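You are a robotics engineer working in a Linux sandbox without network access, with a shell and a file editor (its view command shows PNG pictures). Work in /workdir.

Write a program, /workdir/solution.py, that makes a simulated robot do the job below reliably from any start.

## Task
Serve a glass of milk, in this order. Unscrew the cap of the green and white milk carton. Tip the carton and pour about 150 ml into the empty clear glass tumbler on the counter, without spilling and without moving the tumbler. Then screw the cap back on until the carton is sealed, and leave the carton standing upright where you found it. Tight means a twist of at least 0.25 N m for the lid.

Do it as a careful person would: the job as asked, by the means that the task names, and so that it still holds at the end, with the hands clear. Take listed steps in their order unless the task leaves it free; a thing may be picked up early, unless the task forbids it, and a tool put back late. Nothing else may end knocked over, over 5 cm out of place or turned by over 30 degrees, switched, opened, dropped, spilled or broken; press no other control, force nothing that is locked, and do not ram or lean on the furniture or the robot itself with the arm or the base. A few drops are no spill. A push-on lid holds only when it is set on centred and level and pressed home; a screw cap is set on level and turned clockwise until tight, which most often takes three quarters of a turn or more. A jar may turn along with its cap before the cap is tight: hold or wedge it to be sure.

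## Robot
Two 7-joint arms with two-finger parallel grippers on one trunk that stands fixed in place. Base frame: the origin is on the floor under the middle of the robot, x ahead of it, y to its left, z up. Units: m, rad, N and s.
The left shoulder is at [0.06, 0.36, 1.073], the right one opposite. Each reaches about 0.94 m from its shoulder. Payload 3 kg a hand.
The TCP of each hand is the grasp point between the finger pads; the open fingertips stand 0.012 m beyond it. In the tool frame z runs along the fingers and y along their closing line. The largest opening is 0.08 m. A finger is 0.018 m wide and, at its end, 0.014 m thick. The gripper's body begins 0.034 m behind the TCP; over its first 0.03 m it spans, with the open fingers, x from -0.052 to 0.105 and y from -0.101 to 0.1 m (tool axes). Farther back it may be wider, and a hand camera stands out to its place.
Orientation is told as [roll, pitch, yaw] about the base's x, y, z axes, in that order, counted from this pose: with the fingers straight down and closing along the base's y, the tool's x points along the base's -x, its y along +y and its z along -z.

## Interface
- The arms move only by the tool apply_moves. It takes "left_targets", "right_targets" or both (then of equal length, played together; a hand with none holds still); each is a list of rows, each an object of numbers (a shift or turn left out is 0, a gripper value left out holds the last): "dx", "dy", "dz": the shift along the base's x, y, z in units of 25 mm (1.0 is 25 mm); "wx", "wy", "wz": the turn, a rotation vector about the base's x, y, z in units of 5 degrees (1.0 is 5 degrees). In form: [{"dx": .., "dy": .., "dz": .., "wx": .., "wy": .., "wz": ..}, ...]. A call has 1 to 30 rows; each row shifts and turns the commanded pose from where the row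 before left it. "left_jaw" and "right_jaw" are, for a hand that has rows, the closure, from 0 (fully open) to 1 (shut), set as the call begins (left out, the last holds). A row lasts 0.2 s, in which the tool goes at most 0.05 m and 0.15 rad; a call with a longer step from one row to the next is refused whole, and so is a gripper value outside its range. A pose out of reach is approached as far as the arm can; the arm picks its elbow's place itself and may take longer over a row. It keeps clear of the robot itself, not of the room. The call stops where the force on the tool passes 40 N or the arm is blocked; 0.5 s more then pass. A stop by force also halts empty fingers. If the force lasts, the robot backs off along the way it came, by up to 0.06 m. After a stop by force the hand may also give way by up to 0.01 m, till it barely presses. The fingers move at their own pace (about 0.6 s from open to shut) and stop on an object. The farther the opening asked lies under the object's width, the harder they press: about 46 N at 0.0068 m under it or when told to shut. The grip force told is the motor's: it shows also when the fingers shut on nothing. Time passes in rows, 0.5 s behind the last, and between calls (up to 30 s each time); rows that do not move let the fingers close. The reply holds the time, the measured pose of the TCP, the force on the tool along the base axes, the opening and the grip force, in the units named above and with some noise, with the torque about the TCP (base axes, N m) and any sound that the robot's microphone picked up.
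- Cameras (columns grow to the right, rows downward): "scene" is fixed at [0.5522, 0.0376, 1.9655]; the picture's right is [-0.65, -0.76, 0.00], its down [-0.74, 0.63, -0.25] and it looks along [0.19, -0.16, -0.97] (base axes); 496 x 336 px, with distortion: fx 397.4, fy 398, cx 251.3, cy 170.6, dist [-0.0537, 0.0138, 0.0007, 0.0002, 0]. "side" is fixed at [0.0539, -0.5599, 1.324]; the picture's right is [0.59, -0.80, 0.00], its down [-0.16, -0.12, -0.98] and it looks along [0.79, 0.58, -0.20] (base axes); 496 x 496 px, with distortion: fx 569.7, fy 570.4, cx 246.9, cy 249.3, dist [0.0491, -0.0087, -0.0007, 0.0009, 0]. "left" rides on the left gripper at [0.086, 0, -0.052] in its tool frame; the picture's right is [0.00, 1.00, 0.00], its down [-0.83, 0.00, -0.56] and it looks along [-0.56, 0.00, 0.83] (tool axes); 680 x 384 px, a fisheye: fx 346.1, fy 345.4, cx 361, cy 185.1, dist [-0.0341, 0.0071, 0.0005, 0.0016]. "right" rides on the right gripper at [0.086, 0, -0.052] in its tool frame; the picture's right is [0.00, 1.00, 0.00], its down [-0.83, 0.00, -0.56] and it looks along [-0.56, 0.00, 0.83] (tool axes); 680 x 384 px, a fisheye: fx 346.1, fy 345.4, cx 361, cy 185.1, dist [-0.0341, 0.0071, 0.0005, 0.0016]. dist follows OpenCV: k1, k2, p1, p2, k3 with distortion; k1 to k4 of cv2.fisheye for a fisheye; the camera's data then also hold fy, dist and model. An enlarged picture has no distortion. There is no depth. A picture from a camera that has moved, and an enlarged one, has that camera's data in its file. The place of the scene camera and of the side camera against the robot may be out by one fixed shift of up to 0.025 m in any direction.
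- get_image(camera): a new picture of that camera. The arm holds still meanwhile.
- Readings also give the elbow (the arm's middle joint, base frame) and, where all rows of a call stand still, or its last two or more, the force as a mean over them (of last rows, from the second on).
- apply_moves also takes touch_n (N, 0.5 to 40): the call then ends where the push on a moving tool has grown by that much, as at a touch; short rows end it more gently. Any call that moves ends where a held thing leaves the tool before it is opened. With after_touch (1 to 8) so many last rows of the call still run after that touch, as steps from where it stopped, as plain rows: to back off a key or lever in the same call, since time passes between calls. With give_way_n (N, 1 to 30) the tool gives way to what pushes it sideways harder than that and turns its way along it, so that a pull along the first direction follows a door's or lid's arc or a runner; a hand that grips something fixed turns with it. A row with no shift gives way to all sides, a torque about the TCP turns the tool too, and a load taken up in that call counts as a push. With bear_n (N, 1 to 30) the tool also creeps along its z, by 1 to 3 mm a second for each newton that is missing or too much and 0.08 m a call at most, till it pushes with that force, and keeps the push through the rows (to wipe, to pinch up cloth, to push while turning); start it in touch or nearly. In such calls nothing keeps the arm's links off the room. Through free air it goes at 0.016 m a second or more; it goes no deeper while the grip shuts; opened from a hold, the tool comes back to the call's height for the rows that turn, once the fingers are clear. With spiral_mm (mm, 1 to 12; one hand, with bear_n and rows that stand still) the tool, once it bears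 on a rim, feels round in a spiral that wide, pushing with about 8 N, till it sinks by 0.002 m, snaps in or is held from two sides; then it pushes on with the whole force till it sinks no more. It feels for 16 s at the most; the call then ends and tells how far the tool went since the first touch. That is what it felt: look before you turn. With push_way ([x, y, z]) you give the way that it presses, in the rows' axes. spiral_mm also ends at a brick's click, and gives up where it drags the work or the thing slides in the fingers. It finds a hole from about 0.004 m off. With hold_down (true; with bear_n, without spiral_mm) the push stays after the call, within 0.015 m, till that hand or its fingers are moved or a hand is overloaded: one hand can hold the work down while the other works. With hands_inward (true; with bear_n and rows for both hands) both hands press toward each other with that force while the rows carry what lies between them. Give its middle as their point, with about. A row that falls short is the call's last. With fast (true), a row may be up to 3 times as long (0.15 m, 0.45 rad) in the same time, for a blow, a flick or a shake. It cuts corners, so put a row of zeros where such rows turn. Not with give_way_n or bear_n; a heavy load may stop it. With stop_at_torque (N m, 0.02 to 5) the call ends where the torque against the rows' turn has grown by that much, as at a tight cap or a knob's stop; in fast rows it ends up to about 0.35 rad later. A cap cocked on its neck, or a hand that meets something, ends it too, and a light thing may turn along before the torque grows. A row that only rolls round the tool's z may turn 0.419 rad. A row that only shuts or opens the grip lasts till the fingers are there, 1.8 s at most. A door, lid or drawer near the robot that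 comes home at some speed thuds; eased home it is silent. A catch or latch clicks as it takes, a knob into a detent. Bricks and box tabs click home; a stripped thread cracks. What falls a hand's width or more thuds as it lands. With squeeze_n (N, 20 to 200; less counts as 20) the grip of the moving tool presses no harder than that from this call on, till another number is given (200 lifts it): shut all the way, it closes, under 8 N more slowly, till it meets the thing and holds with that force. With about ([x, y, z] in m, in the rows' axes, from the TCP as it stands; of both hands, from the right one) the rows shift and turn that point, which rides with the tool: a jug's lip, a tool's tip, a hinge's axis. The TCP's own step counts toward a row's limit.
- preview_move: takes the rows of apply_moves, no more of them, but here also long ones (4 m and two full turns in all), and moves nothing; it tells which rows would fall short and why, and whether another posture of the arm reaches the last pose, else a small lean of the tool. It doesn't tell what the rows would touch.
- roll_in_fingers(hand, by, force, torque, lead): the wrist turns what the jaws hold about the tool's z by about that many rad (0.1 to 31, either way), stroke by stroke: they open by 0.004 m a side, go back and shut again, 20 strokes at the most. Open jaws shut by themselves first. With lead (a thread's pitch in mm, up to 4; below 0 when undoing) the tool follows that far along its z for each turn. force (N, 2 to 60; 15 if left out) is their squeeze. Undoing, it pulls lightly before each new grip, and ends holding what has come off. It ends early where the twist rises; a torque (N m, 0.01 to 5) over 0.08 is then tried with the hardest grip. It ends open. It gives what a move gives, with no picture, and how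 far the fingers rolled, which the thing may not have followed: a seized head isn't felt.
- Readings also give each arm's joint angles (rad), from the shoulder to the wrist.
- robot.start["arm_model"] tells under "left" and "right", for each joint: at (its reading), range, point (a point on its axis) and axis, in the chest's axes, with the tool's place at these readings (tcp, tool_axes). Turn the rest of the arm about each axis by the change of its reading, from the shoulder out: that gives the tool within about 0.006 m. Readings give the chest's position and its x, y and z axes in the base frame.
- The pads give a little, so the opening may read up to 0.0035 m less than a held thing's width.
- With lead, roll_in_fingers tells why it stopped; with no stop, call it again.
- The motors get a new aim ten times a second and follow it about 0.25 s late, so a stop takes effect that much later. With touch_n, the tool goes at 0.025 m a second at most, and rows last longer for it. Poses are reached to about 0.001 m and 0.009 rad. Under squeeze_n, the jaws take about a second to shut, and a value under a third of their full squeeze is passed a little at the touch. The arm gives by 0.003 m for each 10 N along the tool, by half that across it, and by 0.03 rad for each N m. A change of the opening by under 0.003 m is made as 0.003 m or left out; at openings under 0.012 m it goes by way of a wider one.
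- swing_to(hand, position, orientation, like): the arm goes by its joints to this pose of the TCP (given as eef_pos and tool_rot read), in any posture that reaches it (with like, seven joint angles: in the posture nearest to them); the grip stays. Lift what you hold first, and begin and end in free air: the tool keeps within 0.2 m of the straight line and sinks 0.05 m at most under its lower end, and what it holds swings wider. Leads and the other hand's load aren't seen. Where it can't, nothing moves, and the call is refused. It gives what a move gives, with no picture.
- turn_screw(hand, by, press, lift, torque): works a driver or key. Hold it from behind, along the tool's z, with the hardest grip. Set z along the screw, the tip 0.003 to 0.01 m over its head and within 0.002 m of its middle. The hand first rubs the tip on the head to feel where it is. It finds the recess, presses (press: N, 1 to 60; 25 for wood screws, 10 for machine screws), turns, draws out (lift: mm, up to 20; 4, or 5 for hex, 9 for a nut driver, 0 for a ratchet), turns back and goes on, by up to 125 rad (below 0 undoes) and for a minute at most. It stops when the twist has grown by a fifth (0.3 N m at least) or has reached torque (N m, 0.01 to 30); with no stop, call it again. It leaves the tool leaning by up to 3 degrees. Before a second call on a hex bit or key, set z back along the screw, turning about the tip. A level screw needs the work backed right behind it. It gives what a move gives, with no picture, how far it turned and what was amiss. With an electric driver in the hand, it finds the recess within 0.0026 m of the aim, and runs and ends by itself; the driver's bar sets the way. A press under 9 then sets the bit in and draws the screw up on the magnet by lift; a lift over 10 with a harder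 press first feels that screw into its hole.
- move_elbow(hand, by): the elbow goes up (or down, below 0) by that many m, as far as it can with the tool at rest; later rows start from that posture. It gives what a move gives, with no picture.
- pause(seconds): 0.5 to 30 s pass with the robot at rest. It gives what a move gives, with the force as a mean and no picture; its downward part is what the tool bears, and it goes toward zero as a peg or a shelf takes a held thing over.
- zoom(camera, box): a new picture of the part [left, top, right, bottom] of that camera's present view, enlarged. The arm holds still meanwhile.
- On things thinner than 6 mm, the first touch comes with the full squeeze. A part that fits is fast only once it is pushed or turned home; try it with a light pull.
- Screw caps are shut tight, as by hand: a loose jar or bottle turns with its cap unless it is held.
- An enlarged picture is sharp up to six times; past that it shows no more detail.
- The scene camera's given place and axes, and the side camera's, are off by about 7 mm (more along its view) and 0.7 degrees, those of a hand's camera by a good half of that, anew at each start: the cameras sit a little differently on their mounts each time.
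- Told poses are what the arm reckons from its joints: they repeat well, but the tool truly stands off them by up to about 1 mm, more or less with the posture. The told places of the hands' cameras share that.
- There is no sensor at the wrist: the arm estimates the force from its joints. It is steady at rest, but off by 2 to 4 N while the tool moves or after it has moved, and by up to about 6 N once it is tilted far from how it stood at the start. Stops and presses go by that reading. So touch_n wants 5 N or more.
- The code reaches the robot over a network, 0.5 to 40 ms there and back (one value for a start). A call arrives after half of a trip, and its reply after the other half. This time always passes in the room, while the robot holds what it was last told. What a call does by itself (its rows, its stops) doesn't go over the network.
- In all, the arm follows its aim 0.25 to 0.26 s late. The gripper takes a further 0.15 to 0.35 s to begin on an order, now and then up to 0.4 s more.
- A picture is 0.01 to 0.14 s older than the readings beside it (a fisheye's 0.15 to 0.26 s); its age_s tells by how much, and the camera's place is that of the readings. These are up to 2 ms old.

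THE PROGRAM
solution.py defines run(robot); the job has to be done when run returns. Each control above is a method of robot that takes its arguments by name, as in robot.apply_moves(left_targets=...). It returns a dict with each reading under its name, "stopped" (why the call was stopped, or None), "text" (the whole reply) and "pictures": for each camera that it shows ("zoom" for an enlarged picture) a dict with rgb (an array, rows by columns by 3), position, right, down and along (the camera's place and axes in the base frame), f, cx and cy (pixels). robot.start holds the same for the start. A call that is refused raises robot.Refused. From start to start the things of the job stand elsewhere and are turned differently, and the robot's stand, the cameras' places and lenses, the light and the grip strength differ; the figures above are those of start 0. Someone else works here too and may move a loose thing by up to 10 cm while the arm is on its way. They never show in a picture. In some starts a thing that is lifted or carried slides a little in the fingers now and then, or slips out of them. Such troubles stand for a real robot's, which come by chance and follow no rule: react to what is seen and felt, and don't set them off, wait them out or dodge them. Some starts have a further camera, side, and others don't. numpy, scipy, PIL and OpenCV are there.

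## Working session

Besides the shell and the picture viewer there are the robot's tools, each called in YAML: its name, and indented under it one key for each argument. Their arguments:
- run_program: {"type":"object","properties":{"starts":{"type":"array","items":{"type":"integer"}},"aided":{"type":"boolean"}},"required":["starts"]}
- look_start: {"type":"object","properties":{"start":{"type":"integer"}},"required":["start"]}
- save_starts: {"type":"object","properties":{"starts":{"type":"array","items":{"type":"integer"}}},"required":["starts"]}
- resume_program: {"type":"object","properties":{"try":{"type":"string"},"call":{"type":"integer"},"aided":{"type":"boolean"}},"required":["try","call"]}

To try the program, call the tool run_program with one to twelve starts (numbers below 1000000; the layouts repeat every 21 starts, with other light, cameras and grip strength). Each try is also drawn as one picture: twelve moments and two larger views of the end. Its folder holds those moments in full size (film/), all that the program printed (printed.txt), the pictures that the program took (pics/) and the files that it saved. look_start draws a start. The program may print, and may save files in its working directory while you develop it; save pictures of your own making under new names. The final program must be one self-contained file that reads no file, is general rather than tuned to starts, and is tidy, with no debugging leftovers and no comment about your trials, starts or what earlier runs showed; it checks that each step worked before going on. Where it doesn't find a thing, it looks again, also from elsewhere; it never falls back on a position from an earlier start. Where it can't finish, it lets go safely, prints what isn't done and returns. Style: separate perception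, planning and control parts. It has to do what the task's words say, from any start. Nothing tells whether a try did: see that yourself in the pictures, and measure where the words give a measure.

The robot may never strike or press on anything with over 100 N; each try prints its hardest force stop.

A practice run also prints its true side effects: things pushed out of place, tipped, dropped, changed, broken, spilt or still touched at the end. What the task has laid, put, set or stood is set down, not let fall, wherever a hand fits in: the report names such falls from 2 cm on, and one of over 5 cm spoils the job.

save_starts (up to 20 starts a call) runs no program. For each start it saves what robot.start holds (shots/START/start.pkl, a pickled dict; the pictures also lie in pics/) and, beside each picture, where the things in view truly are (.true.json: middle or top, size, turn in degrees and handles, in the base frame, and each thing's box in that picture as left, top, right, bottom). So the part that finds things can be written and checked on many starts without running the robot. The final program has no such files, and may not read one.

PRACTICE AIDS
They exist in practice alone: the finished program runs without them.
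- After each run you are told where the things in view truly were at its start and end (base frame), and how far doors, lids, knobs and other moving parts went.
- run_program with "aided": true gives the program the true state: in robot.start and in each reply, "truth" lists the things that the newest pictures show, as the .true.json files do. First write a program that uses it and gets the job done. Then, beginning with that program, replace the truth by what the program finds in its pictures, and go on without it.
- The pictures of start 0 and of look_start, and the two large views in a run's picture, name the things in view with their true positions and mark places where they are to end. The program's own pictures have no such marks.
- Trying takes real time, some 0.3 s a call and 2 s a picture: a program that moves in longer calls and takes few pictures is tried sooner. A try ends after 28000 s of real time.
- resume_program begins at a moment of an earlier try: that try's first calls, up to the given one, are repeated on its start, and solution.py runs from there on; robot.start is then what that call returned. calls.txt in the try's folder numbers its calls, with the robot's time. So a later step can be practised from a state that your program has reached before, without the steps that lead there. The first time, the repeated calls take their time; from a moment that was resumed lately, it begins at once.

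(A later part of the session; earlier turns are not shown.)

```bash
cd /workdir; cat src/c_plan.py src/d_move.py
```

```text
# ----------------------------------------------------------------------------- planning

GRIP_HEIGHTS = (0.140, 0.153)   # the higher one passes over the glass
GRIP_SHORT = 0.005          # the TCP stays this far short of the carton's axis
CARRY_LIFT = 0.020
STAND_OFF = 0.130
FULL_TILT = np.radians(105)
HOVER = 0.050               # the helper looks at neck or cap with its TCP this far above
CAP_GRIP = 0.0135           # from the cap's rim up to the TCP that holds it
CRAMPED = 6.0               # cost from which on the carton is first moved to a better place
BLOCKED = 100.0             # cost of a path that cannot be taken

# Place of the left hand's camera, and yaw, pitch and spin (degrees) of its tool; the right hand mirrors them.
SURVEY_EYES = ((0.47, 0.25, 1.33, -25, 20, 0), (0.58, 0.28, 1.31, -55, 8, 0), (0.54, 0.06, 1.30, 15, 15, 0),
               (0.70, 0.00, 1.36, -15, 55, 180), (0.72, 0.26, 1.36, 0, 52, 180))

# Balls (tool-frame centre and radius) that wrap the hand, and points on the held carton.
HAND_BALLS = np.array(
    [(x, y, z, 0.020) for x in (-0.012, 0.012) for y in (-0.085, -0.045, 0, 0.045, 0.085) for z in (-0.056, -0.09)]
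    + [(0.086, 0, -0.054, 0.022), (0.06, 0, -0.085, 0.014)]
    + [(-0.038, y, z, 0.014) for y in (-0.01, 0.01) for z in (-0.055, -0.08)]
    + [(0, side * y, z, radius) for side in (-1, 1)
       for y, z, radius in ((0.06, -0.13, 0.03), (0.047, 0, 0.012), (0.055, -0.025, 0.014))])
CARTON_FROM_NECK = np.array(
    [(h - NECK_HEIGHT, a * CARTON_SIDE / 2, b * CARTON_SIDE / 2)
     for h in np.linspace(0, SHOULDER_HEIGHT + 0.003, 9) for a in (-1, 0, 1) for b in (-1, 0, 1) if a or b])


def angle_about(axis, u, v):
    u, v = (w - np.multiply.outer(w @ axis, axis) for w in (u, v))
    return np.arctan2(np.cross(u, v) @ axis, np.sum(u * v, -1))


def two_turns(outer, inner, start, end, branch):
    """Angles about two axes at right angles that take start to end; nan where there are none."""
    a, b = end @ outer, start @ inner
    rest = np.sum(start * start, -1) - a ** 2 - b ** 2
    middle = (np.multiply.outer(a, outer) + np.multiply.outer(b, inner)
              + np.multiply.outer(branch * np.sqrt(np.where(rest > 0, rest, np.nan)), np.cross(outer, inner)))
    return angle_about(outer, middle, end), angle_about(inner, start, middle)


class ArmModel:
    """Kinematics of one arm, for batches of postures, with balls that wrap its links."""

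    def __init__(self, model, chest):
        self.home = np.array(model["at"])
        self.low, self.high = np.array(model["range"]).T
        self.point = np.array(model["point"]) + chest
        self.axis = unit(np.array(model["axis"]))
        self.tcp = np.array(model["tcp"]) + chest
        self.axes = nearest_rotation(np.array(model["tool_axes"]).T)
        self.cross = np.cross(np.eye(3), self.axis[:, None, :])
        self.ball_link, self.ball_centre, self.ball_radius = map(np.array, zip(*self._link_balls()))

    def _link_balls(self):
        shoulder, upper, elbow, wrist = self.point[1:5]
        fore = self.axis[4] * np.sign(self.axis[4] @ (wrist - elbow))
        hinge, tool = self.axis[5], self.axes[:, 2]
        offset = self.tcp - wrist - tool * (tool @ (self.tcp - wrist))
        return ([(2, shoulder + t * (upper - shoulder), 0.07) for t in (0.5, 1.0)]
                + [(3, elbow + t * self.axis[3], 0.07) for t in (-0.05, 0.05)]
                + [(4, wrist - t * fore, 0.062) for t in (0.31, 0.25, 0.2)]
                + [(4, wrist - t * fore + 0.08 * hinge, 0.04) for t in (0.17, 0.12, 0.07)]
                + [(4, wrist + t * hinge, 0.058) for t in (0.035, 0.075)]
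                + [(5, wrist, 0.058), (5, wrist + offset / 2 - 0.02 * tool, 0.052)]
                + [(5, wrist + offset + t * tool, 0.052) for t in (-0.035, 0.0, 0.035)]
                + [(6, self.tcp - 0.13 * tool, 0.052)])

    def _turns(self, joint, angle):
        k = self.cross[joint]
        return np.eye(3) + np.sin(angle)[:, None, None] * k + (1 - np.cos(angle))[:, None, None] * (k @ k)

    def _frames(self, q):
        turned, moved, frames = np.eye(3), 0.0, []
        for joint, point in enumerate(self.point):
            own = self._turns(joint, q[:, joint] - self.home[joint])
            moved = moved + (turned @ (point - own @ point)[..., None])[..., 0]
            turned = turned @ own
            frames.append((turned, moved))
        return (np.stack(part, 1) for part in zip(*frames))

    def balls(self, q):
        turned, moved = self._frames(q.reshape(-1, 7))
        centres = np.einsum("nkij,kj->nki", turned[:, self.ball_link], self.ball_centre) + moved[:, self.ball_link]
        return centres.reshape(q.shape[:-1] + (-1, 3))

    def freedom(self, q):
        """How far (rad) a posture is from the joint limits and from the stretched elbow."""
        return np.minimum(np.minimum(q - self.low, self.high - q).min(-1), q[..., 3] - 0.5)

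    def postures(self, pose, count=60):
        """Postures that reach a pose, in closed form for a sweep of the last joint."""
        last = np.tile(np.linspace(self.low[6], self.high[6], count), 4) - self.home[6]
        wrist_branch, shoulder_branch = np.repeat([[1, 1, -1, -1], [1, -1, 1, -1]], count, axis=1)
        shoulder, elbow, wrist, axis = self.point[0], self.point[3], self.point[4], self.axis
        back = lambda m: m.transpose(0, 2, 1)
        whole = pose_axes(pose) @ self.axes.T
        six = whole @ back(self._turns(6, last))
        wrist_now = pose[:3] + whole @ (self.point[6] - self.tcp) + six @ (wrist - self.point[6])
        u, v = wrist - elbow, shoulder - elbow
        cosine = (u @ u + v @ v - np.sum((wrist_now - shoulder) ** 2, 1)) / (2 * np.sqrt((u @ u) * (v @ v)))
        bend = angle_about(axis[3], u, v)
        t4 = bend - np.sign(bend) * np.arccos(np.where(np.abs(cosine) < 1, cosine, np.nan))
        t5, t6 = two_turns(axis[4], axis[5], np.einsum("nji,nj->ni", six, shoulder - wrist_now),
                           back(self._turns(3, t4)) @ v - u, wrist_branch)
        three = six @ back(self._turns(3, t4) @ self._turns(4, t5) @ self._turns(5, t6))
        t1, t2 = two_turns(axis[0], axis[1], axis[2], three @ axis[2], shoulder_branch)
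        t3 = angle_about(axis[2], axis[3], back(self._turns(0, t1) @ self._turns(1, t2)) @ three @ axis[3])
        q = (np.column_stack([t1, t2, t3, t4, t5, t6, last]) + self.home - self.low) % (2 * np.pi) + self.low
        return q[np.all(q <= self.high, 1) & (np.abs(q[:, 0]) < 1.8)]

    def follow(self, q, poses):
        """Postures along paths with the least joint motion, as the arm itself takes them, and their freedom."""
        q = np.broadcast_to(q, (len(poses), 7)).copy()
        axes, path, freedom = pose_axes(poses), [], []
        for k in range(poses.shape[1]):
            for _ in range(4):
                turned, moved = self._frames(q)
                tcp = turned[:, 6] @ self.tcp + moved[:, 6]
                miss = np.hstack([poses[:, k, :3] - tcp, 0.3 * turn_between(turned[:, 6] @ self.axes, axes[:, k])])
                axis = np.einsum("nkij,kj->nki", turned, self.axis)
                lever = tcp[:, None] - np.einsum("nkij,kj->nki", turned, self.point) - moved
                jac = np.concatenate([np.cross(axis, lever), 0.3 * axis], 2)
                step = (jac @ np.linalg.solve(jac.transpose(0, 2, 1) @ jac + 1e-4 * np.eye(6), miss[..., None]))[..., 0]
                q = q + np.clip(step, -0.4, 0.4)
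            path.append(q)
            freedom.append(np.where(np.linalg.norm(miss, axis=1) < 0.002, self.freedom(q), -1.0))
        return np.stack(path, 1), np.min(freedom, 0)


@dataclass
class Scene:
    edge: float             # x of the counter's front
    carton: np.ndarray      # middle of its foot
    carton_yaw: float
    glass: np.ndarray       # middle of its foot
    bare: np.ndarray        # spots where the counter itself was seen


def corner_gap(a, b):
    return np.hypot(np.maximum(a, 0), np.maximum(b, 0)) + np.minimum(np.maximum(a, b), 0)


def room_gaps(scene, points, radius, carton_stands=False):
    """Least gap of each path to the room, and to the edge of the counter's free strip."""
    x, z = points[..., 0], points[..., 2]
    gaps = [corner_gap(scene.edge - x, z - COUNTER_Z),
            corner_gap(scene.edge + APPLIANCE_DEPTH - x, z - APPLIANCE_TOP) + 0.008]
    standing = [(scene.glass, GLASS_RADIUS, GLASS_HEIGHT)] + carton_stands * [(scene.carton, 0.05, CAP_TOP)]
    for foot, width, height in standing:
        gaps.append(corner_gap(np.hypot(x - foot[0], points[..., 1] - foot[1]) - width, z - foot[2] - height))
    least = lambda gap: (gap - radius).reshape(len(points), -1).min(1)
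    return least(np.min(gaps, 0)), least(corner_gap(scene.edge + FREE_DEPTH - x, z - APPLIANCE_TOP))


def body_balls(arm, q, poses):
    centres = np.concatenate([arm.balls(q), in_base(poses, HAND_BALLS[:, :3])], -2)
    return centres, np.concatenate([arm.ball_radius, HAND_BALLS[:, 3]])


def gap_between(centres, radius, other_centres, other_radius):
    """Least gap of each path's balls to one fixed set of balls."""
    a, b = centres.reshape(len(centres), -1, 3), other_centres.reshape(-1, 3)
    apart = np.sqrt(np.maximum(np.sum(a * a, -1)[..., None] + np.sum(b * b, -1) - 2 * a @ b.T, 0))
    return (np.min(apart - np.resize(other_radius, len(b)), -1) - np.resize(radius, a.shape[1])).min(1)


def path_cost(freedom, gap, strip_gap, wanted_gap=0.025):
    """Zero for a roomy path; it grows as joints near their limits and gaps get narrow."""
    return (3 * (np.maximum(0.5 - freedom, 0) / 0.5) ** 2 + 2 * (np.maximum(wanted_gap - gap, 0) / wanted_gap) ** 2
            + 20 * np.maximum(0.02 - strip_gap, 0) + BLOCKED * ((freedom < 0.05) | (gap < 0.004)))


def rate_path(arm, scene, q, poses, neck=None, wanted_gap=0.025):
    path, freedom = arm.follow(q, poses)
    gap, strip = room_gaps(scene, *body_balls(arm, path, poses))
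    if neck is not None:
        gap, strip = np.minimum((gap, strip), room_gaps(scene, in_base(poses, neck + CARTON_FROM_NECK), 0.0))
    return path, path_cost(freedom, gap, strip, wanted_gap)


def travel(waypoints):
    legs = np.diff(waypoints, axis=-2)
    return (np.linalg.norm(legs[..., :3], axis=-1) + 0.15 * np.abs(legs[..., 3:]).sum(-1)).sum(-1)


def level_pose(position, yaw, tilt=0.0):
    """Fingers level and along yaw, the camera above them; tilt rolls the hand to its right."""
    return np.array([*position, yaw, np.pi / 2, np.pi + tilt])


def grasp_pose(carton, yaw, neck):
    """The grasp that puts the carton's neck at that place in the tool frame."""
    return level_pose(carton + (NECK_HEIGHT - neck[0]) * UP - neck[2] * heading(yaw), yaw)


def reach_poses(grasp, scene):
    """The way to a grasp: ready above the counter's front, stand-off, grasp."""
    stand_off = shifted(grasp, -STAND_OFF * heading(grasp[3]))
    ready = shifted(stand_off, 0.16 * UP - 0.03 * heading(grasp[3]))
    ready[0] = min(ready[0], scene.edge - 0.06)
    return np.array([ready, stand_off, grasp])


def eye_pose(target, yaw, elevation, distance):
    """The pose whose camera looks at target from that distance and elevation, facing along yaw."""
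    pose = np.array([0, 0, 0, yaw, np.pi / 2 - elevation - EYE_LEAN, 0])
    eye = target + distance * (np.sin(elevation) * UP - np.cos(elevation) * heading(yaw))
    return shifted(pose, eye - pose_axes(pose) @ EYE_IN_TOOL)


def rest_pose(hand):
    return np.array([0.42, 0.42 * SIDE[hand], 1.32, -0.3 * SIDE[hand], 0, 0])


def down_pose(position, yaw):
    return np.array([*position, yaw, 0.0, 0.0])


def survey_poses(hand):
    """Three slanting and two steep views of the counter, all above anything that stands on it."""
    poses = []
    for x, y, z, *angles in SURVEY_EYES:
        pose = np.array([0, 0, 0, *np.radians(angles) * [SIDE[hand], 1, SIDE[hand]]])
        poses.append(shifted(pose, [x, SIDE[hand] * y, z] - pose_axes(pose) @ EYE_IN_TOOL))
    return poses


def tilt_holding(volume):
    """The tilt at which the carton holds just that many ml."""
    tilts, inner = np.radians(np.arange(100, 20, -0.25)), CARTON_SIDE - 0.002
    along = NECK_HEIGHT - np.linspace(0, SHOULDER_HEIGHT, 200)
    depth = np.clip(inner / 2 - NECK_RADIUS + along / np.tan(tilts)[:, None], 0, inner)
    return np.interp(volume, 1e6 * inner * SHOULDER_HEIGHT * depth.mean(1), tilts)


def pour_pose(hand, glass, yaw, tilt, neck):
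    """The holder's pose at one tilt: the lip over the glass, as low as hand and carton allow."""
    side, cos, sin = SIDE[hand], np.cos(tilt), np.sin(tilt)
    pose = level_pose(np.zeros(3), yaw, side * tilt)
    short = 0.013 + 0.075 * max(0.0, 1 - tilt / np.radians(55))
    lip = pose_axes(pose) @ (neck + [0, side * NECK_RADIUS, 0])
    flank = CARTON_SIDE / 2 - NECK_RADIUS
    height = max(NECK_HEIGHT * cos + flank * sin + 0.02,
                 (neck[0] + 0.032) * cos + (0.104 - NECK_RADIUS) * sin + 0.014,
                 GLASS_HEIGHT + 0.014 + (flank + (GLASS_RADIUS - 0.013) * max(cos, 0)) / max(sin, 0.8))
    return shifted(pose, glass + height * UP - short * heading(yaw - side * np.pi / 2) - lip)


def free_places(scene, ys, depth):
    """Those places along the counter's front where its pattern was seen to be bare."""
    places = np.array([[scene.edge + depth, y, COUNTER_Z] for y in ys])
    return places[np.linalg.norm(places[:, None] - scene.bare, axis=2).min(1) < 0.05]


def parking_places(scene, helper):
    places = free_places(scene, SIDE[helper] * np.arange(0.16, 0.49, 0.04), 0.05)
    return places[np.linalg.norm(places - scene.carton, axis=1) > 0.09]


@dataclass
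class Pouring:
    yaw: float
    approach: np.ndarray    # holder: from the work pose to the side of the glass
    watch: np.ndarray       # helper: from its rest pose to the pose that it watches from
    cost: float


@dataclass
class Plan:
    """A way to take the carton and carry it, either to the work pose or to another place on the counter."""
    holder: str
    neck: np.ndarray        # top of the carton's neck in the holder's tool frame
    ready_posture: np.ndarray
    reach: np.ndarray       # ready, stand-off, grasp
    carry: np.ndarray       # lifted, two corners, end
    end_posture: np.ndarray     # at the work pose, or at the ready pose of the other place
    cost: float
    cap_yaw: float = 0.0    # of the helper over the neck
    leave: np.ndarray = None    # like reach, at the other place


class Planner:
    """Picks the hands and their paths by playing candidates through the arm models."""

    def __init__(self, start):
        chest = np.array(start["chest position"])
        self.arms = {hand: ArmModel(start["arm_model"][hand], chest) for hand in HANDS}
        self.rest = {hand: arm.follow(arm.home, between([[*arm.tcp, 0, 0, 0], rest_pose(hand)], 8)[None])[0][0, -1]
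                     for hand, arm in self.arms.items()}

    def plan(self, scene, holders):
        """How to serve from where the carton stands or, if that is cramped, how to move it first; or None."""
< truncated lines 295-318 >
...free_places(scene, np.arange(-0.1, 0.21, 0.1), 0.07)
                  if np.linalg.norm(place - scene.glass) > 0.15 and np.linalg.norm(place - scene.carton) > 0.005]
        best, bound = None, BLOCKED
        for foot, yaw in itertools.product(places, (0.5, -0.3)):
            spin = wrapped(yaw - scene.carton_yaw, np.pi / 2)
            move = self._moving(scene, foot, [spin, spin - np.copysign(np.pi / 2, spin)])
            if move and move.cost < bound - 1.5:
                plan = self.serving(replace(scene, carton=foot, carton_yaw=yaw), holders)
                if plan and move.cost + plan.cost < bound:
                    best, bound = move, move.cost + plan.cost
        return best

    def homing(self, scene, foot, yaw):
        """The best plan that stands the carton at that foot and yaw, or None: the way from there, played backward."""
        way = self._moving(replace(scene, carton=foot, carton_yaw=yaw), scene.carton, [scene.carton_yaw - yaw])
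        if way:
            return replace(way, ready_posture=way.end_posture, reach=way.leave, carry=way.carry[::-1], leave=way.reach)

    def _moving(self, scene, foot, spins):
        """The best plan that stands the carton at that foot, turned by one of the spins; None if there is none."""
        plans = []
        for holder, grasp, neck in self._grasps(scene, HANDS):
            ends = [grasp_pose(foot + CARRY_LIFT * UP, grasp[3] + spin, neck) for spin in spins]
            for plan in self._holds(holder, scene, grasp, neck, ends):
                plan.leave = reach_poses(shifted(plan.carry[-1], -CARRY_LIFT * UP), scene)
                poses = between([plan.carry[-1], *plan.leave[::-1]], 4)
                path, cost = rate_path(self.arms[holder], scene, plan.end_posture, poses[None])
                plans.append(replace(plan, end_posture=path[0, -1], cost=plan.cost + cost[0]))
        return min((plan for plan in plans if plan.cost < BLOCKED), key=lambda plan: plan.cost, default=None)

    @staticmethod
    def _grasps(scene, holders):
        yaws = wrapped(scene.carton_yaw, np.pi / 2) + np.pi / 2 * np.array([0, -1, 1])
        for height, holder, yaw in itertools.product(GRIP_HEIGHTS, holders, yaws[np.abs(yaws) < np.radians(80)]):
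            neck = np.array([NECK_HEIGHT - height, 0.0, GRIP_SHORT])
            yield holder, grasp_pose(scene.carton, yaw, neck), neck

    def _holds(self, hand, scene, grasp, neck, ends):
        """Plans that carry the carton from the grasp to one of the end poses, the best first."""
        arm = self.arms[hand]
        q = arm.postures(grasp)
        q = q[arm.freedom(q) > 0.05]
        if not len(q):
            return []
        q = q[np.argsort(-arm.freedom(q))][::1 + len(q) // 16]
        reach = reach_poses(grasp, scene)
        poses = np.vstack([grasp, between(reach[::-1], 4)])
        backward, cost = rate_path(arm, scene, q, np.broadcast_to(poses, (len(q),) + poses.shape))
        cost += 50 * (grasp[2] - COUNTER_Z - GRIP_HEIGHTS[0])
        chosen, plans = [], []
        for k in np.argsort(cost):
            if cost[k] < BLOCKED and len(chosen) < 3 and all(np.linalg.norm(q[k] - other) > 1.0 for other in chosen):
                chosen.append(q[k])
                routes = np.concatenate([self._carries(grasp, end) for end in ends])
                path, total = rate_path(arm, scene, q[k], between(routes, 3), neck, CARRY_LIFT)
                total += cost[k] + 0.5 * travel(routes) + 4 * (routes[:, 0, 2] - grasp[2] - CARRY_LIFT)
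                plans += [Plan(hand, neck, backward[k, -1], reach, routes[n], path[n, -1], total[n])
                          for group in np.split(np.arange(len(routes)), len(ends))
                          for n in [group[total[group].argmin()]] if total[n] < BLOCKED]
        return sorted(plans, key=lambda plan: plan.cost)

    @staticmethod
    def _carries(grasp, end):
        """Ways from just over the grasp to an end pose: straight, round the glass, or over it."""
        routes = []
        for lift, dodge in [(0.0, dodge) for dodge in (0.0, -0.05, 0.05, -0.10, 0.10)] + [(GLASS_HEIGHT, 0.0)]:
            lifted = shifted(grasp, (CARRY_LIFT + lift) * UP)
            front = np.array([end[0], lifted[1] + dodge, lifted[2], *(lifted[3:] + end[3:]) / 2])
            routes.append([lifted, shifted(lifted, [-0.02, dodge, 0]), front, end])
        return np.array(routes)

    def way_back(self, plan, scene, pose, q):
        """The holder's waypoints from a pose to just over the place where it took the carton."""
        routes = self._carries(plan.reach[2], pose)[:, ::-1]
        routes = np.concatenate([routes, routes[:1, [0, 0, 0, 3]]])
        cost = rate_path(self.arms[plan.holder], scene, q, between(routes, 4), plan.neck, CARRY_LIFT)[1]
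        return routes[np.argmin(cost + 0.5 * travel(routes) + 4 * routes[:, -1, 2]), 1:]

    def _capping(self, plan):
        """The best yaw for the helper over the neck, and its cost."""
        helper = OTHER[plan.holder]
        arm, holder = self.arms[helper], self.arms[plan.holder]
        neck = in_base(plan.carry[-1], plan.neck)[0]
        line = neck - arm.point[0]
        yaws = np.arctan2(line[1], line[0]) - SIDE[helper] * np.array([0.0, 0.4, 0.8])
        routes = np.array([[rest_pose(helper), down_pose(neck + 0.08 * UP, yaw), down_pose(neck, yaw)] for yaw in yaws])
        poses = between(routes, 4)
        path, freedom = arm.follow(self.rest[helper], poses)
        apart = gap_between(*body_balls(arm, path, poses), holder.balls(plan.end_posture), holder.ball_radius)
        cost = path_cost(freedom, apart, 1.0, 0.04)
        return yaws[cost.argmin()], cost.min()

    def cap_route(self, plan, scene, places, holder_q):
        """The helper's way from beside the held carton to just over the best of these places, and its cost.

        It runs low over the counter and ends with a quarter turn.
        """
        if not len(places):
            return None, BLOCKED
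        hand = OTHER[plan.holder]
        arm, side, work = self.arms[hand], SIDE[hand], plan.carry[-1]
        high, low = in_base(work, plan.neck)[0, 2] + HOVER, COUNTER_Z + CAP_GRIP + CARRY_LIFT
        routes = np.array([[rest_pose(hand), down_pose([0.58, y, high], yaw), down_pose([0.60, y, low], yaw),
                            down_pose([*place[:2], low], yaw), down_pose([*place[:2], low], turned)]
                           for place in places for y in (0.33 * side, 0.44 * side)
                           for yaw, turned in side * np.radians([(-45, 45), (45, -45), (0, -90)])])
        poses = between(routes, 5)
        path, cost = rate_path(arm, scene, self.rest[hand], poses, wanted_gap=CARRY_LIFT)
        helper = body_balls(arm, path, poses)
        apart = np.minimum(gap_between(*helper, *body_balls(self.arms[plan.holder], holder_q, work)),
                           gap_between(*helper, in_base(work, plan.neck + CARTON_FROM_NECK), 0.005))
        cost = cost + path_cost(1.0, apart, 1.0, 0.04) + 0.5 * travel(routes[:, 1:])
        return routes[cost.argmin(), 1:], cost.min()

    def pouring(self, hand, scene, work, q, neck):
        """The best way to pour from the work pose, and the helper's way to watch it."""
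        arm = self.arms[hand]
        yaws = np.radians(np.arange(-60, 61, 10))
        routes = []
        for yaw in yaws:
            tilting = [pour_pose(hand, scene.glass, yaw, tilt, neck) for tilt in np.linspace(0, FULL_TILT, 8)]
            routes.append([work, [work[0], *tilting[0][1:]], *tilting])
        routes = np.array(routes)
        poses = np.concatenate([between(routes[:, :3], 4), routes[:, 3:]], 1)
        path, cost = rate_path(arm, scene, q, poses, neck, 0.012)
        cost = cost + 0.5 * travel(routes[:, :3])
        best = Pouring(0.0, routes[0, :3], routes[0, :3], np.inf)
        for k in np.argsort(cost)[:3]:
            if cost[k] < min(best.cost, BLOCKED):
                watch, watch_cost = self._watching(OTHER[hand], scene, arm, path[k], poses[k], neck)
                if cost[k] + watch_cost < best.cost:
                    best = Pouring(yaws[k], routes[k, :3], watch, cost[k] + watch_cost)
        return best

    def _watching(self, helper, scene, holder, holder_path, holder_poses, neck):
        arm, target = self.arms[helper], scene.glass + 0.07 * UP
        views = np.array([eye_pose(target, -SIDE[helper] * np.radians(yaw), np.radians(21), distance)
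                          for yaw in (35, 50, 65, 80, 95, 110) for distance in (0.25, 0.31, 0.37)])
        routes = np.array([[rest_pose(helper), shifted(view, 0.12 * UP - 0.05 * heading(view[3])), view]
                           for view in views])
        poses = between(routes, 4)
        path, cost = rate_path(arm, scene, self.rest[helper], poses, wanted_gap=0.04)
        centres, radius = body_balls(holder, holder_path, holder_poses)
        load = in_base(holder_poses, neck + CARTON_FROM_NECK[-8:])
        watching = body_balls(arm, path[:, -1], views)
        apart = np.minimum(gap_between(*watching, centres, radius), gap_between(*watching, load, 0.012))
        eyes = in_base(views, EYE_IN_TOOL)[:, 0]
        marks = circle(scene.glass + 0.05 * UP, 0.025, 6)
        sight = eyes[:, None, None] + np.linspace(0.1, 0.9, 12)[:, None, None] * (marks - eyes[:, None])[:, None]
        hidden = np.maximum(0.01 - gap_between(sight, 0.0, centres[-4:], radius), 0)
        cost = (cost + path_cost(1.0, apart - 0.015, 1.0, 0.03) + 150 * hidden
                + 3 * (np.linalg.norm(eyes - target, axis=1) - 0.25))
        return routes[cost.argmin()], cost.min()




# ----------------------------------------------------------------------------- control: the hands

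class Hand:
    """Moves one hand and reads it.  While it carries the carton, its poses ride with the carton's slide."""

    def __init__(self, robot, name, readings, rest_posture):
        self.robot, self.name, self.readings, self.rest_posture = robot, name, readings, rest_posture
        self.aim = down_pose(self.read("eef_pos"), 0.0)
        self.slide, self.mount = np.zeros(4), np.zeros(6)

    def call(self, control, **arguments):
        reply = getattr(self.robot, control)(**arguments)
        self.readings.update(reply)
        return reply["stopped"]

    def read(self, what):
        return np.array(self.readings[f"{self.name}_{what}"], float)

    def picture(self):
        return self.robot.get_image(camera=self.name)["pictures"][self.name]

    def view(self):
        return View(self.picture(), self.mount)

    def move(self, steps, **options):
        """Plays rows of shifts (m) and turns (rad); returns why they were stopped, if they were."""
        rows = [dict(zip(("dx", "dy", "dz", "wx", "wy", "wz"), map(float, step)))
                for step in np.asarray(steps) / np.repeat([0.025, np.radians(5)], 3)]
        for first in range(0, len(rows), 30):
            stopped = self.call("apply_moves", **{self.name + "_targets": rows[first:first + 30]}, **options)
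            if stopped:
                return stopped

    def glide(self, goal, speed=0.2, spin=0.7, **options):
        """One straight, gently started move; returns why it was stopped, if it was."""
        shift, pivot = np.array([self.slide[0], 0, self.slide[1]]), turn([0, self.slide[2], 0])
        tool = Rotation.from_euler("xyz", self.read("tool_rot")).as_matrix() @ FINGERS_DOWN
        here, lag = self.read("eef_pos") + tool @ shift, turn_between(pose_axes(self.aim), tool @ pivot)
        yaw, pitch, roll = np.abs(goal - self.aim)[3:]
        angle = np.hypot(yaw + roll, pitch) + np.linalg.norm(lag)
        seconds = max(np.linalg.norm(goal[:3] - here) / speed, angle / spin, 0.01)
        count = int(np.ceil(seconds / 0.2)) + 2 * (seconds > 0.08)
        pace = np.minimum(np.minimum(np.arange(count) + 1, count - np.arange(count)), 3)
        share = np.concatenate([[0], np.cumsum(pace) / pace.sum()])[:, None]
        frames = turn((1 - share) * lag) @ pose_axes(self.aim + share * (goal - self.aim)) @ pivot.T
        places = here + share * (goal[:3] - here) - frames @ shift
        stopped = self.move(np.hstack([np.diff(places, axis=0), turn_between(frames[:-1], frames[1:])]), **options)
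        done = np.argmin(np.linalg.norm(places - self.read("eef_pos"), axis=1)) if stopped else -1
        self.aim = self.aim + share[done] * (goal - self.aim)
        return stopped

    def go(self, waypoints, **options):
        """Moves through free air."""
        for goal in np.atleast_2d(waypoints):
            stopped = self.glide(goal, **options)
            if stopped and "left the tool" in stopped:
                raise Slipped(self.name)
            if stopped:
                raise Trouble(f"the {self.name} hand was {stopped}")

    def view_from(self, pose, **options):
        self.go(pose, **options)
        return self.view()

    def lower(self, goal, beyond=0.005):
        """Goes down till it meets something; that is expected at the goal."""
        for _ in range(3):
            stopped = self.glide(shifted(goal, -beyond * UP), speed=0.015, touch_n=6)
            if not stopped or self.aim[2] < goal[2] + 0.006:
                return

    def nudge(self, up):
        """Asks the tool a little way up or down, and returns how far it rose."""
        before = self.read("eef_pos")[2]
        self.move([[0, 0, up / 4, 0, 0, 0]] * 4)
        return self.read("eef_pos")[2] - before

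    def rise(self, height):
        self.go(shifted(self.aim, max(height - self.aim[2], 0) * UP))

    def swing(self, pose, posture):
        with warnings.catch_warnings():
            warnings.simplefilter("ignore")
            angles = Rotation.from_matrix(pose_axes(pose) @ FINGERS_DOWN).as_euler("xyz")
        stopped = self.call("swing_to", hand=self.name, position=pose[:3].tolist(), orientation=angles.tolist(),
                            like=posture.tolist())
        if stopped:
            raise Trouble(f"the {self.name} hand was {stopped}")
        self.aim = pose.copy()

    def swing_to_rest(self):
        self.swing(rest_pose(self.name), self.rest_posture)

    def rest(self):
        """Goes straight to the rest pose, and there takes the posture from which its paths are planned."""
        self.go(rest_pose(self.name))
        if np.abs(self.read("joint angles") - self.rest_posture).max() > 0.15:
            self.swing_to_rest()

    def open(self, width=JAW_SPAN):
        self.move(np.zeros((1, 6)), **{self.name + "_jaw": 1 - width / JAW_SPAN})

    def shut(self):
        self.open(0.0)

    def holds(self, width):
        return -0.005 < self.read("width") - width < 0.003

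    def adopt_pose(self, last_joint):
        """Takes the present pose, fingers down, as the aim after the robot has turned the wrist by itself."""
        yaw = self.aim[3] + SIDE[self.name] * (self.read("joint angles")[6] - last_joint)
        self.aim = down_pose(self.read("eef_pos"), yaw + wrapped(self.read("tool_rot")[2] - yaw))
```

```bash
cd /workdir; wc src/e_job.py; sed -n 1,380p src/e_job.py
```

```text
  464  2162 21860 src/e_job.py


# ----------------------------------------------------------------------------- control: the job

CAP_OPENING = 0.045
CAP_HOLD = 0.006            # from the neck's top up to the TCP that holds the shut cap
TIGHT = SEALED_TORQUE + 0.19
FULLEST_ML, EMPTIEST_ML = 930.0, 20.0       # in the carton
LEAST_ML, MOST_ML = WANTED_ML - 25, WANTED_ML + 25      # in the glass
STOP_DELAY = 0.15           # from the last picture of a pour till the milk stops rising
RISE_ML = 15.0              # what runs into the glass between two pictures of a pour


class Job:
    """The steps of the job.  Each starts from what is done so far, so it can be taken up again after a trouble."""

    def __init__(self, robot):
        self.robot, self.readings = robot, dict(robot.start)
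        self.planner = Planner(robot.start)
        self.hands = {name: Hand(robot, name, self.readings, self.planner.rest[name]) for name in HANDS}
        self.scene = self.overview = self.plan = self.holder = self.helper = None
        self.holders = HANDS    # the hands that may hold the carton; the cap is left on the other one's side
        self.home = None        # foot and yaw of the carton where it was first taken
        self.stands = False     # whether the carton was last seen to stand where the scene has it
        self.grip = None        # follows the carton in the fingers while it is held
        self.is_open = False    # whether the cap is off
        self.sealed = True      # whether it is on and tight
        self.cap_place = None   # where it lies, if that is known
        self.milk = 0.0

    def serve(self):
        if self.persist(self.open_carton, "unscrew the cap"):
            self.persist(self.pour, "pour the milk")
        else:
            print("Not done: pour the milk.")
        self.persist(self.close_carton, "screw the cap on")
        self.persist(self.put_back, "put the carton back")

    def persist(self, step, words):
        """Tries a step a few times, and tells whether it was done."""
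        for _ in range(4):
            try:
                step()
                return True
            except (Trouble, self.robot.Refused) as trouble:
                reason = trouble
            with contextlib.suppress(Trouble, self.robot.Refused):
                self.recover(reason)
        print(f"Not done: {words} ({reason}).")
        return False

    def recover(self, trouble):
        """Frees the helper and, unless only the cap has slipped, stands the carton back where it was taken."""
        if self.plan is None:
            return
        if self.is_open and self.helper.holds(2 * CAP_RADIUS):
            self.park_cap()
        self.withdraw_helper()
        slipped = trouble.hand if isinstance(trouble, Slipped) else None
        if slipped == self.helper.name:
            return
        if self.grip and self.holder.holds(CARTON_SIDE):
            if slipped:
                self.holder.slide = np.array([self.holder.slide[0] - CARRY_LIFT - 0.002, 0.0, 0.0, 0.0])
                self.holder.go(self.holder.aim)
            self.holder.go(self.way_back(), speed=0.08)
            self.set_down(self.plan.reach, askew=True)
        else:
            self.release()
            self.holder.rise(self.plan.reach[0, 2])
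            self.holder.swing_to_rest()

    # Looking round.

    def overhead(self):
        return View(self.robot.get_image(camera="scene")["pictures"]["scene"])

    def survey(self):
        """Finds the counter, the carton and the glass through both hand cameras.

        A faint find counts only once a look from elsewhere has given the same place.
        """
        faint = []
        repeated = lambda place: any(np.linalg.norm(place - other) < 0.005 for other in faint)
        for aside in np.array([(0, 0, 0), (-0.03, 0.04, 0.01), (0.02, -0.03, 0.03)]):
            for hand in self.hands.values():
                hand.rest()
            self.overview, pictures = self.overhead(), []
            for hand in self.hands.values():
                for pose in survey_poses(hand.name):
                    hand.go(shifted(pose, aside * [1, SIDE[hand.name], 1]))
                    pictures.append((hand.name, hand.picture()))
                hand.rest()
            calibration = calibrate(pictures)
            if calibration is None:
                continue
            mounts, views, spots = calibration
            (x, y, yaw), quality = find_carton(views)
            carton, earlier = np.array([x, y, COUNTER_Z]), self.scene.carton_yaw if self.scene else 0.0
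            yaw = earlier + wrapped(yaw - earlier, np.pi / 2)
            glass, margin = ((self.scene.glass, np.inf) if self.milk
                             else find_glass(views, carton_corners(carton, yaw)))
            if quality > (0.25 if repeated(carton) else 0.38) and (margin > 1.2 or repeated(glass)):
                for hand in self.hands.values():
                    hand.mount = mounts[hand.name]
                self.scene, self.stands = Scene(find_edge(views, spots), carton, yaw, glass, spots), True
                return
            faint += [carton, glass]
        raise Trouble("the carton or the glass is not found")

    # The carton in the holder's fingers.

    def hold_carton(self):
        """Takes the carton, unless it is held, and brings it to where the helper reaches its cap."""
        for _ in range(3):
            if not self.grip:
                self.move_carton(lambda: self.planner.plan(self.scene, self.holders))
        if not self.grip:
            raise Trouble("no good place for the carton is found")

    def move_carton(self, planned):
        """Looks, takes the carton as then planned and carries it; stands it down again if the plan says so."""
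        doubted = None
        for _ in range(4):
            self.survey()
            plan = planned()
            if plan is None:
                raise Trouble("no way to hold the carton is found")
            self.plan, self.holder, self.helper = plan, self.hands[plan.holder], self.hands[OTHER[plan.holder]]
            if self.take_carton(confirmed=doubted is not None and np.linalg.norm(self.scene.carton - doubted) < 0.003):
                self.carry(plan.carry)
                if plan.leave is not None:
                    self.set_down(plan.leave)
                return
            doubted = self.scene.carton
            if self.holder.aim[2] < plan.reach[0, 2]:
                self.holder.go(plan.reach[1::-1], speed=0.1)
            self.holder.swing_to_rest()
        raise Trouble("the carton could not be taken")

    def take_carton(self, confirmed):
        self.holder.open()
        self.holder.swing(self.plan.reach[0], self.plan.ready_posture)
        if self.reach_carton(confirmed):
            self.holder.shut()
            if self.holder.holds(CARTON_SIDE):
                self.home, self.stands = self.home or (self.scene.carton, self.scene.carton_yaw), False
                self.grip = GripWatch(self.holder.view(), self.plan.reach[2], self.plan.neck)
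                return True
            self.holder.open()
        return False

    def reach_carton(self, confirmed):
        """Brings the open fingers round the carton, as long as it is seen to stay in its place."""
        ready, stand_off, grasp = self.plan.reach
        for pose, speed in ((stand_off, 0.15), ((stand_off + grasp) / 2, 0.1), (grasp, 0.05)):
            if not confirmed and not carton_unmoved(self.overview, self.overhead(), self.scene.carton):
                return False
            self.holder.go(pose, speed=speed)
            if not confirmed and pose is stand_off:
                if not carton_seen_at(self.holder.view(), self.scene.carton, grasp[3]):
                    return False
        return True

    def check_grip(self):
        """Measures how the carton sits in the fingers and makes up for a slide; tells whether there was one."""
        picture = self.holder.picture()
        likeness = self.grip.update(picture)
        up, forward, angle, _ = self.grip.slide
        askew = np.hypot(up, forward) > 0.012 or abs(angle) > np.radians(10)
        if likeness < 0.45 or askew or not self.holder.holds(CARTON_SIDE):
            raise Slipped(self.holder.name)
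        ends = self.plan.neck - [[0, 0, 0], [NECK_HEIGHT, 0, 0]]
        moved = np.linalg.norm(slid(ends, self.grip.slide) - slid(ends, self.holder.slide), axis=1).max() > 0.002
        if moved:
            self.grip.learn(picture)
            self.holder.slide = self.grip.slide
            self.holder.go(self.holder.aim, speed=0.05, spin=0.3)
        return moved

    def carry(self, waypoints):
        for pose in np.atleast_2d(waypoints):
            self.holder.go(pose, speed=0.08, spin=0.4)
            self.check_grip()

    def way_back(self):
        return self.planner.way_back(self.plan, self.scene, self.holder.aim, self.holder.read("joint angles"))

    def release(self):
        self.holder.open()
        self.grip, self.holder.slide = None, np.zeros(4)

    def set_down(self, poses, askew=False):
        """Lowers the carton from just over the last of the reach poses, lets go and backs away along them.

        A carton that sat askew is squeezed once more, so that it leans on no finger as they leave.
        """
        ready, stand_off, grasp = poses
        self.holder.lower(grasp, 0.03 if askew else 0.008)
        self.release()
        if askew:
            self.holder.shut()
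            self.holder.open()
        self.scene.carton = in_base(grasp, self.plan.neck)[0] - NECK_HEIGHT * UP
        self.scene.carton_yaw += grasp[3] - self.plan.reach[2, 3]
        self.stands = carton_seen_at(self.holder.view_from(stand_off, speed=0.08), self.scene.carton, grasp[3])
        self.holder.go(ready)
        self.holder.swing_to_rest()

    def put_back(self):
        if self.grip:
            self.carry(self.way_back())
            self.set_down(self.plan.reach)
        for _ in range(3):
            if self.home and not self.stands:
                self.survey()
            if not self.home or (np.linalg.norm(self.scene.carton - self.home[0]) < 0.015
                                 and abs(self.scene.carton_yaw - self.home[1]) < np.radians(12)):
                return
            self.move_carton(lambda: self.planner.homing(self.scene, *self.home))
        raise Trouble("the carton is not seen in its place")

    # The cap.

    def cap_yaws(self):
        """The two opposite yaws of the helper between which it works on the cap, the lower first."""
        return sorted(self.plan.cap_yaw + SIDE[self.helper.name] * np.radians([60, -120]))

    def sight_neck(self):
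        """The top of the neck, as the mean of two opposite views, in which the camera's errors cancel."""
        self.check_grip()
        guess = in_base(self.holder.aim, self.plan.neck)[0]
        for height in (HOVER, HOVER, HOVER - 0.01, HOVER + 0.015):
            sights = [find_spout([self.helper.view_from(down_pose(guess + height * UP, yaw))], guess, not self.is_open)
                      for yaw in self.cap_yaws()]
            (first, second), qualities = zip(*sights)
            if not self.check_grip() and np.mean(qualities) > 0.25 and np.linalg.norm(first - second) < 0.010:
                return np.append((first + second)[:2] / 2, guess[2])
        raise Trouble("the neck of the carton is not seen")

    def withdraw_helper(self):
        self.helper.open(CAP_OPENING)
        self.helper.rise(min(self.helper.aim[2] + 0.12, COUNTER_Z + CAP_TOP + 0.11))
        self.helper.rest()

    def open_carton(self):
        if self.is_open:
            return
        self.hold_carton()
        helper, yaw = self.helper, self.plan.cap_yaw
        helper.open(CAP_OPENING)
        helper.go(down_pose(in_base(self.holder.aim, self.plan.neck)[0] + 2 * HOVER * UP, yaw))
        neck = self.sight_neck()
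        helper.go(down_pose(neck + HOVER * UP, yaw))
        helper.go(down_pose(neck + CAP_HOLD * UP, yaw), speed=0.04)
        self.sealed = False
        for _ in range(2):
            last_joint = helper.read("joint angles")[6]
            stopped = helper.call("roll_in_fingers", hand=helper.name, by=-9.0, force=40, lead=-THREAD_PITCH_MM)
            helper.adopt_pose(last_joint)
            if stopped and "come off" in stopped:
                break
        else:
            raise Trouble("the cap does not come off")
        self.is_open, self.holders = True, [self.holder.name]
        helper.go(down_pose(neck + HOVER * UP, helper.aim[3]), speed=0.04)
        self.park_cap()
        self.withdraw_helper()

    def cap_route(self, places):
        route, cost = self.planner.cap_route(self.plan, self.scene, places, self.holder.read("joint angles"))
        if cost >= BLOCKED:
            raise Trouble("the place of the cap is out of reach")
        return route

    def park_cap(self):
        """Sets the held cap on the counter, and leaves the open fingers just over it."""
        route = self.cap_route(parking_places(self.scene, self.helper.name))[:-1]
        self.cap_place = None
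        self.helper.rise(route[0, 2])
        self.helper.go(route)
        self.helper.lower(shifted(route[-1], -CARRY_LIFT * UP))
        self.helper.open(CAP_OPENING)
        self.helper.go(route[-1], speed=0.05)
        self.cap_place = find_cap(self.helper.view(), np.append(route[-1, :2], COUNTER_Z), 0.02)

    def search_cap(self):
        """Looks over the helper's side of the counter for a cap whose place is not known."""
        side = SIDE[self.helper.name]
        middle = np.array([self.scene.edge + 0.1, 0.35 * side, COUNTER_Z])
        for forward, outward in ((0.06, 0.0), (0.12, -0.1), (0.12, 0.08)):
            view = self.helper.view_from(shifted(rest_pose(self.helper.name), [forward, outward * side, 0]))
            place = find_cap(view, middle, 0.28)
            if place is not None and place[0] > self.scene.edge:
                self.helper.rest()
                return place
        raise Trouble("the cap is not found")

    def fetch_cap(self):
        """Takes the cap from the counter; the fingers first close in from the side, to centre it."""
        helper = self.helper
        for _ in range(4):
            expected = self.search_cap() if self.cap_place is None else self.cap_place
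            self.cap_place = None
            route = self.cap_route([expected])
            helper.go(route[:-1])
            self.cap_place = find_cap(helper.view(), expected, 0.11)
            if self.cap_place is not None and np.linalg.norm(self.cap_place - expected) < 0.02:
                for pose, width in zip(route[-2:], (2 * CAP_RADIUS + 0.002, 0.0)):
                    helper.open(CAP_OPENING)
                    helper.go(down_pose(self.cap_place + CAP_GRIP * UP, pose[3]), speed=0.04)
                    helper.open(width)
                if helper.holds(2 * CAP_RADIUS):
                    self.cap_place = None
                    helper.go(route[-1], speed=0.05)
                    helper.go(route[-2::-1])
                    return
            self.withdraw_helper()
        raise Trouble("the cap could not be taken")

    def start_thread(self, neck):
        """Sets the cap on the neck and turns it under a light push; a pull then tells whether the thread holds.

        A cap that has stayed on the rim is set on again, a little to the side.
        """
        helper, yaw = self.helper, self.cap_yaws()[1]
        for place in np.vstack([neck, circle(neck, 0.0014, 6), circle(neck, 0.0025, 12)[1::2]]):
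            helper.go(down_pose(place + (CAP_GRIP + 0.003) * UP, yaw), speed=0.04)
            last_joint = helper.read("joint angles")[6]
            helper.move(np.zeros((5, 6)), bear_n=6)
            helper.move([[0, 0, 0, 0, 0, -0.14]] * 10, bear_n=6, stop_at_torque=0.35)
            helper.nudge(0.004)
            holds = helper.nudge(0.008) < 0.0058
            if holds:
                helper.nudge(-0.0095)
            helper.adopt_pose(last_joint)
            if not helper.holds(2 * CAP_RADIUS):
                raise Slipped(helper.name)
            if holds:
                return True
        return False

    def tighten(self):
        """Turns the cap home in strokes and lets go of it; returns how far it went (rad).

        Both hands feel the twist, in opposite ways, and their mean is steadier than either.
        """
        helper, (low, high) = self.helper, self.cap_yaws()
        moment = lambda: (helper.read("moment")[2] - self.holder.read("moment")[2]) / 2
        turned = high - helper.aim[3]
        for _ in range(5):
            slack, twist, yaw, last_joint = [moment()], 0.0, helper.aim[3], helper.read("joint angles")[6]
            while yaw > low and twist < TIGHT:
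                step = np.radians(8 if twist < 0.15 else 4)
                helper.move([[0, 0, -step / (2 * np.pi) * THREAD_PITCH_MM / 1000, 0, 0, -step]])
                yaw, turned, twist = yaw - step, turned + step, moment() - np.median(slack)
                if twist < 0.15:
                    slack.append(moment())
            loaded = moment()
            helper.open(CAP_OPENING)
            helper.adopt_pose(last_joint)
            if twist >= TIGHT and loaded - moment() > SEALED_TORQUE + 0.05:
                return turned
            helper.go(down_pose(helper.aim[:3], high))
            helper.shut()
            if not helper.holds(2 * CAP_RADIUS):
                break
        raise Trouble("the cap does not get tight")

    def close_carton(self):
        """Screws the cap on.  One that gets tight too early sits cocked, and is taken off and set on anew."""
        for _ in range(3):
            if self.sealed:
                return
            self.open_carton()
            self.hold_carton()
            self.fetch_cap()
            if self.start_thread(self.sight_neck()):
                self.is_open = False
                self.sealed = self.tighten() > np.radians(150)
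```

```bash
cd /workdir; sed -n '381,$p' src/e_job.py
```

```text
            else:
                self.park_cap()
            self.withdraw_helper()
        if not self.sealed:
            raise Trouble("the cap does not take the thread")

    # The pour.

    def pour(self):
        for again in (False, True):
            if self.milk > LEAST_ML:
                return
            self.hold_carton()
            posture = self.holder.read("joint angles")
            way = self.planner.pouring(self.holder.name, self.scene, self.holder.aim, posture, self.plan.neck)
            if way.cost >= BLOCKED:
                raise Trouble("the glass is out of reach")
            views = [self.helper.view_from(pose) for pose in way.watch[1:]]
            if not glass_seen_at(views, self.scene.glass):
                raise Trouble("the glass is not seen in its place")
            self.visit_glass(way, None if again else find_rim(views[1], self.scene.glass))
            self.helper.go(way.watch[1])
            self.helper.rest()
        if self.milk <= LEAST_ML:
            raise Trouble(f"the glass has got {self.milk:.0f} ml")

    def visit_glass(self, way, rim):
        """Brings the carton to the glass, pours if the rim has stayed as it was seen, and comes back."""
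        for reached in (1, 2):
            self.carry(way.approach[reached])
            if rim:
                foot, quality = find_rim(self.helper.view(), self.scene.glass)
                if quality < 0.7 * rim[1] or np.linalg.norm(foot - rim[0]) > 0.005:
                    break
        else:
            self.fill_glass(lambda tilt: pour_pose(self.holder.name, self.scene.glass, way.yaw, tilt, self.plan.neck))
        self.carry(way.approach[reached - 1::-1])

    def fill_glass(self, pose_at):
        holder, left = self.holder, FULLEST_ML
        tilt = lambda: abs(holder.aim[5] - np.pi)
        try:
            self.carry([pose_at(angle) for angle in np.radians([18, 36])])
            gauge = LevelGauge(self.helper.view(), self.scene.glass)
            for _ in range(3):
                left = self.tip(gauge, pose_at, left)
                holder.go(pose_at(max(tilt() - np.radians(30), np.radians(36))))
                holder.call("pause", seconds=1.0)
                level, clearness = gauge.read(self.helper.picture(), self.milk + 65)
                self.milk = level if clearness > gauge.CLEAR else self.milk
                if self.milk > WANTED_ML - 12 or left <= EMPTIEST_ML:
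                    break
                left += 60
        finally:
            holder.go([pose_at(angle) for angle in np.linspace(tilt(), 0, 4)[1:]], spin=0.5)
        self.check_grip()
        if self.milk > MOST_ML:
            print(f"Too much was poured: the glass holds about {self.milk:.0f} ml.")

    def tip(self, gauge, pose_at, left):
        """Tilts on, step by step, till the milk is about to reach its mark; left is what the carton holds at a tilt."""
        times, levels = [], []
        for step in itertools.count():
            if left <= EMPTIEST_ML or self.milk >= WANTED_ML:
                return left
            left -= 25 if self.milk < 60 else 10
            self.holder.go(pose_at(tilt_holding(left)))
            level, clearness = gauge.read(self.helper.picture(), max([self.milk, *levels]) + 65)
            if clearness > gauge.CLEAR or len(levels) >= 3:
                self.milk = level if clearness > gauge.CLEAR else self.milk + RISE_ML
                times.append(self.readings["clock"])
                levels.append(self.milk)
            elif step % 3 == 2:
                self.check_grip()
            if len(levels) >= 3:
                rate, level = np.polyfit(np.array(times[-4:]) - times[-1], levels[-4:], 1)
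                spare = (WANTED_ML - level) / max(rate, 5.0) - STOP_DELAY
                if spare < 0.75:
                    time.sleep(max(spare, 0.0))
                    return left


def run(robot):
    Job(robot).serve()
```

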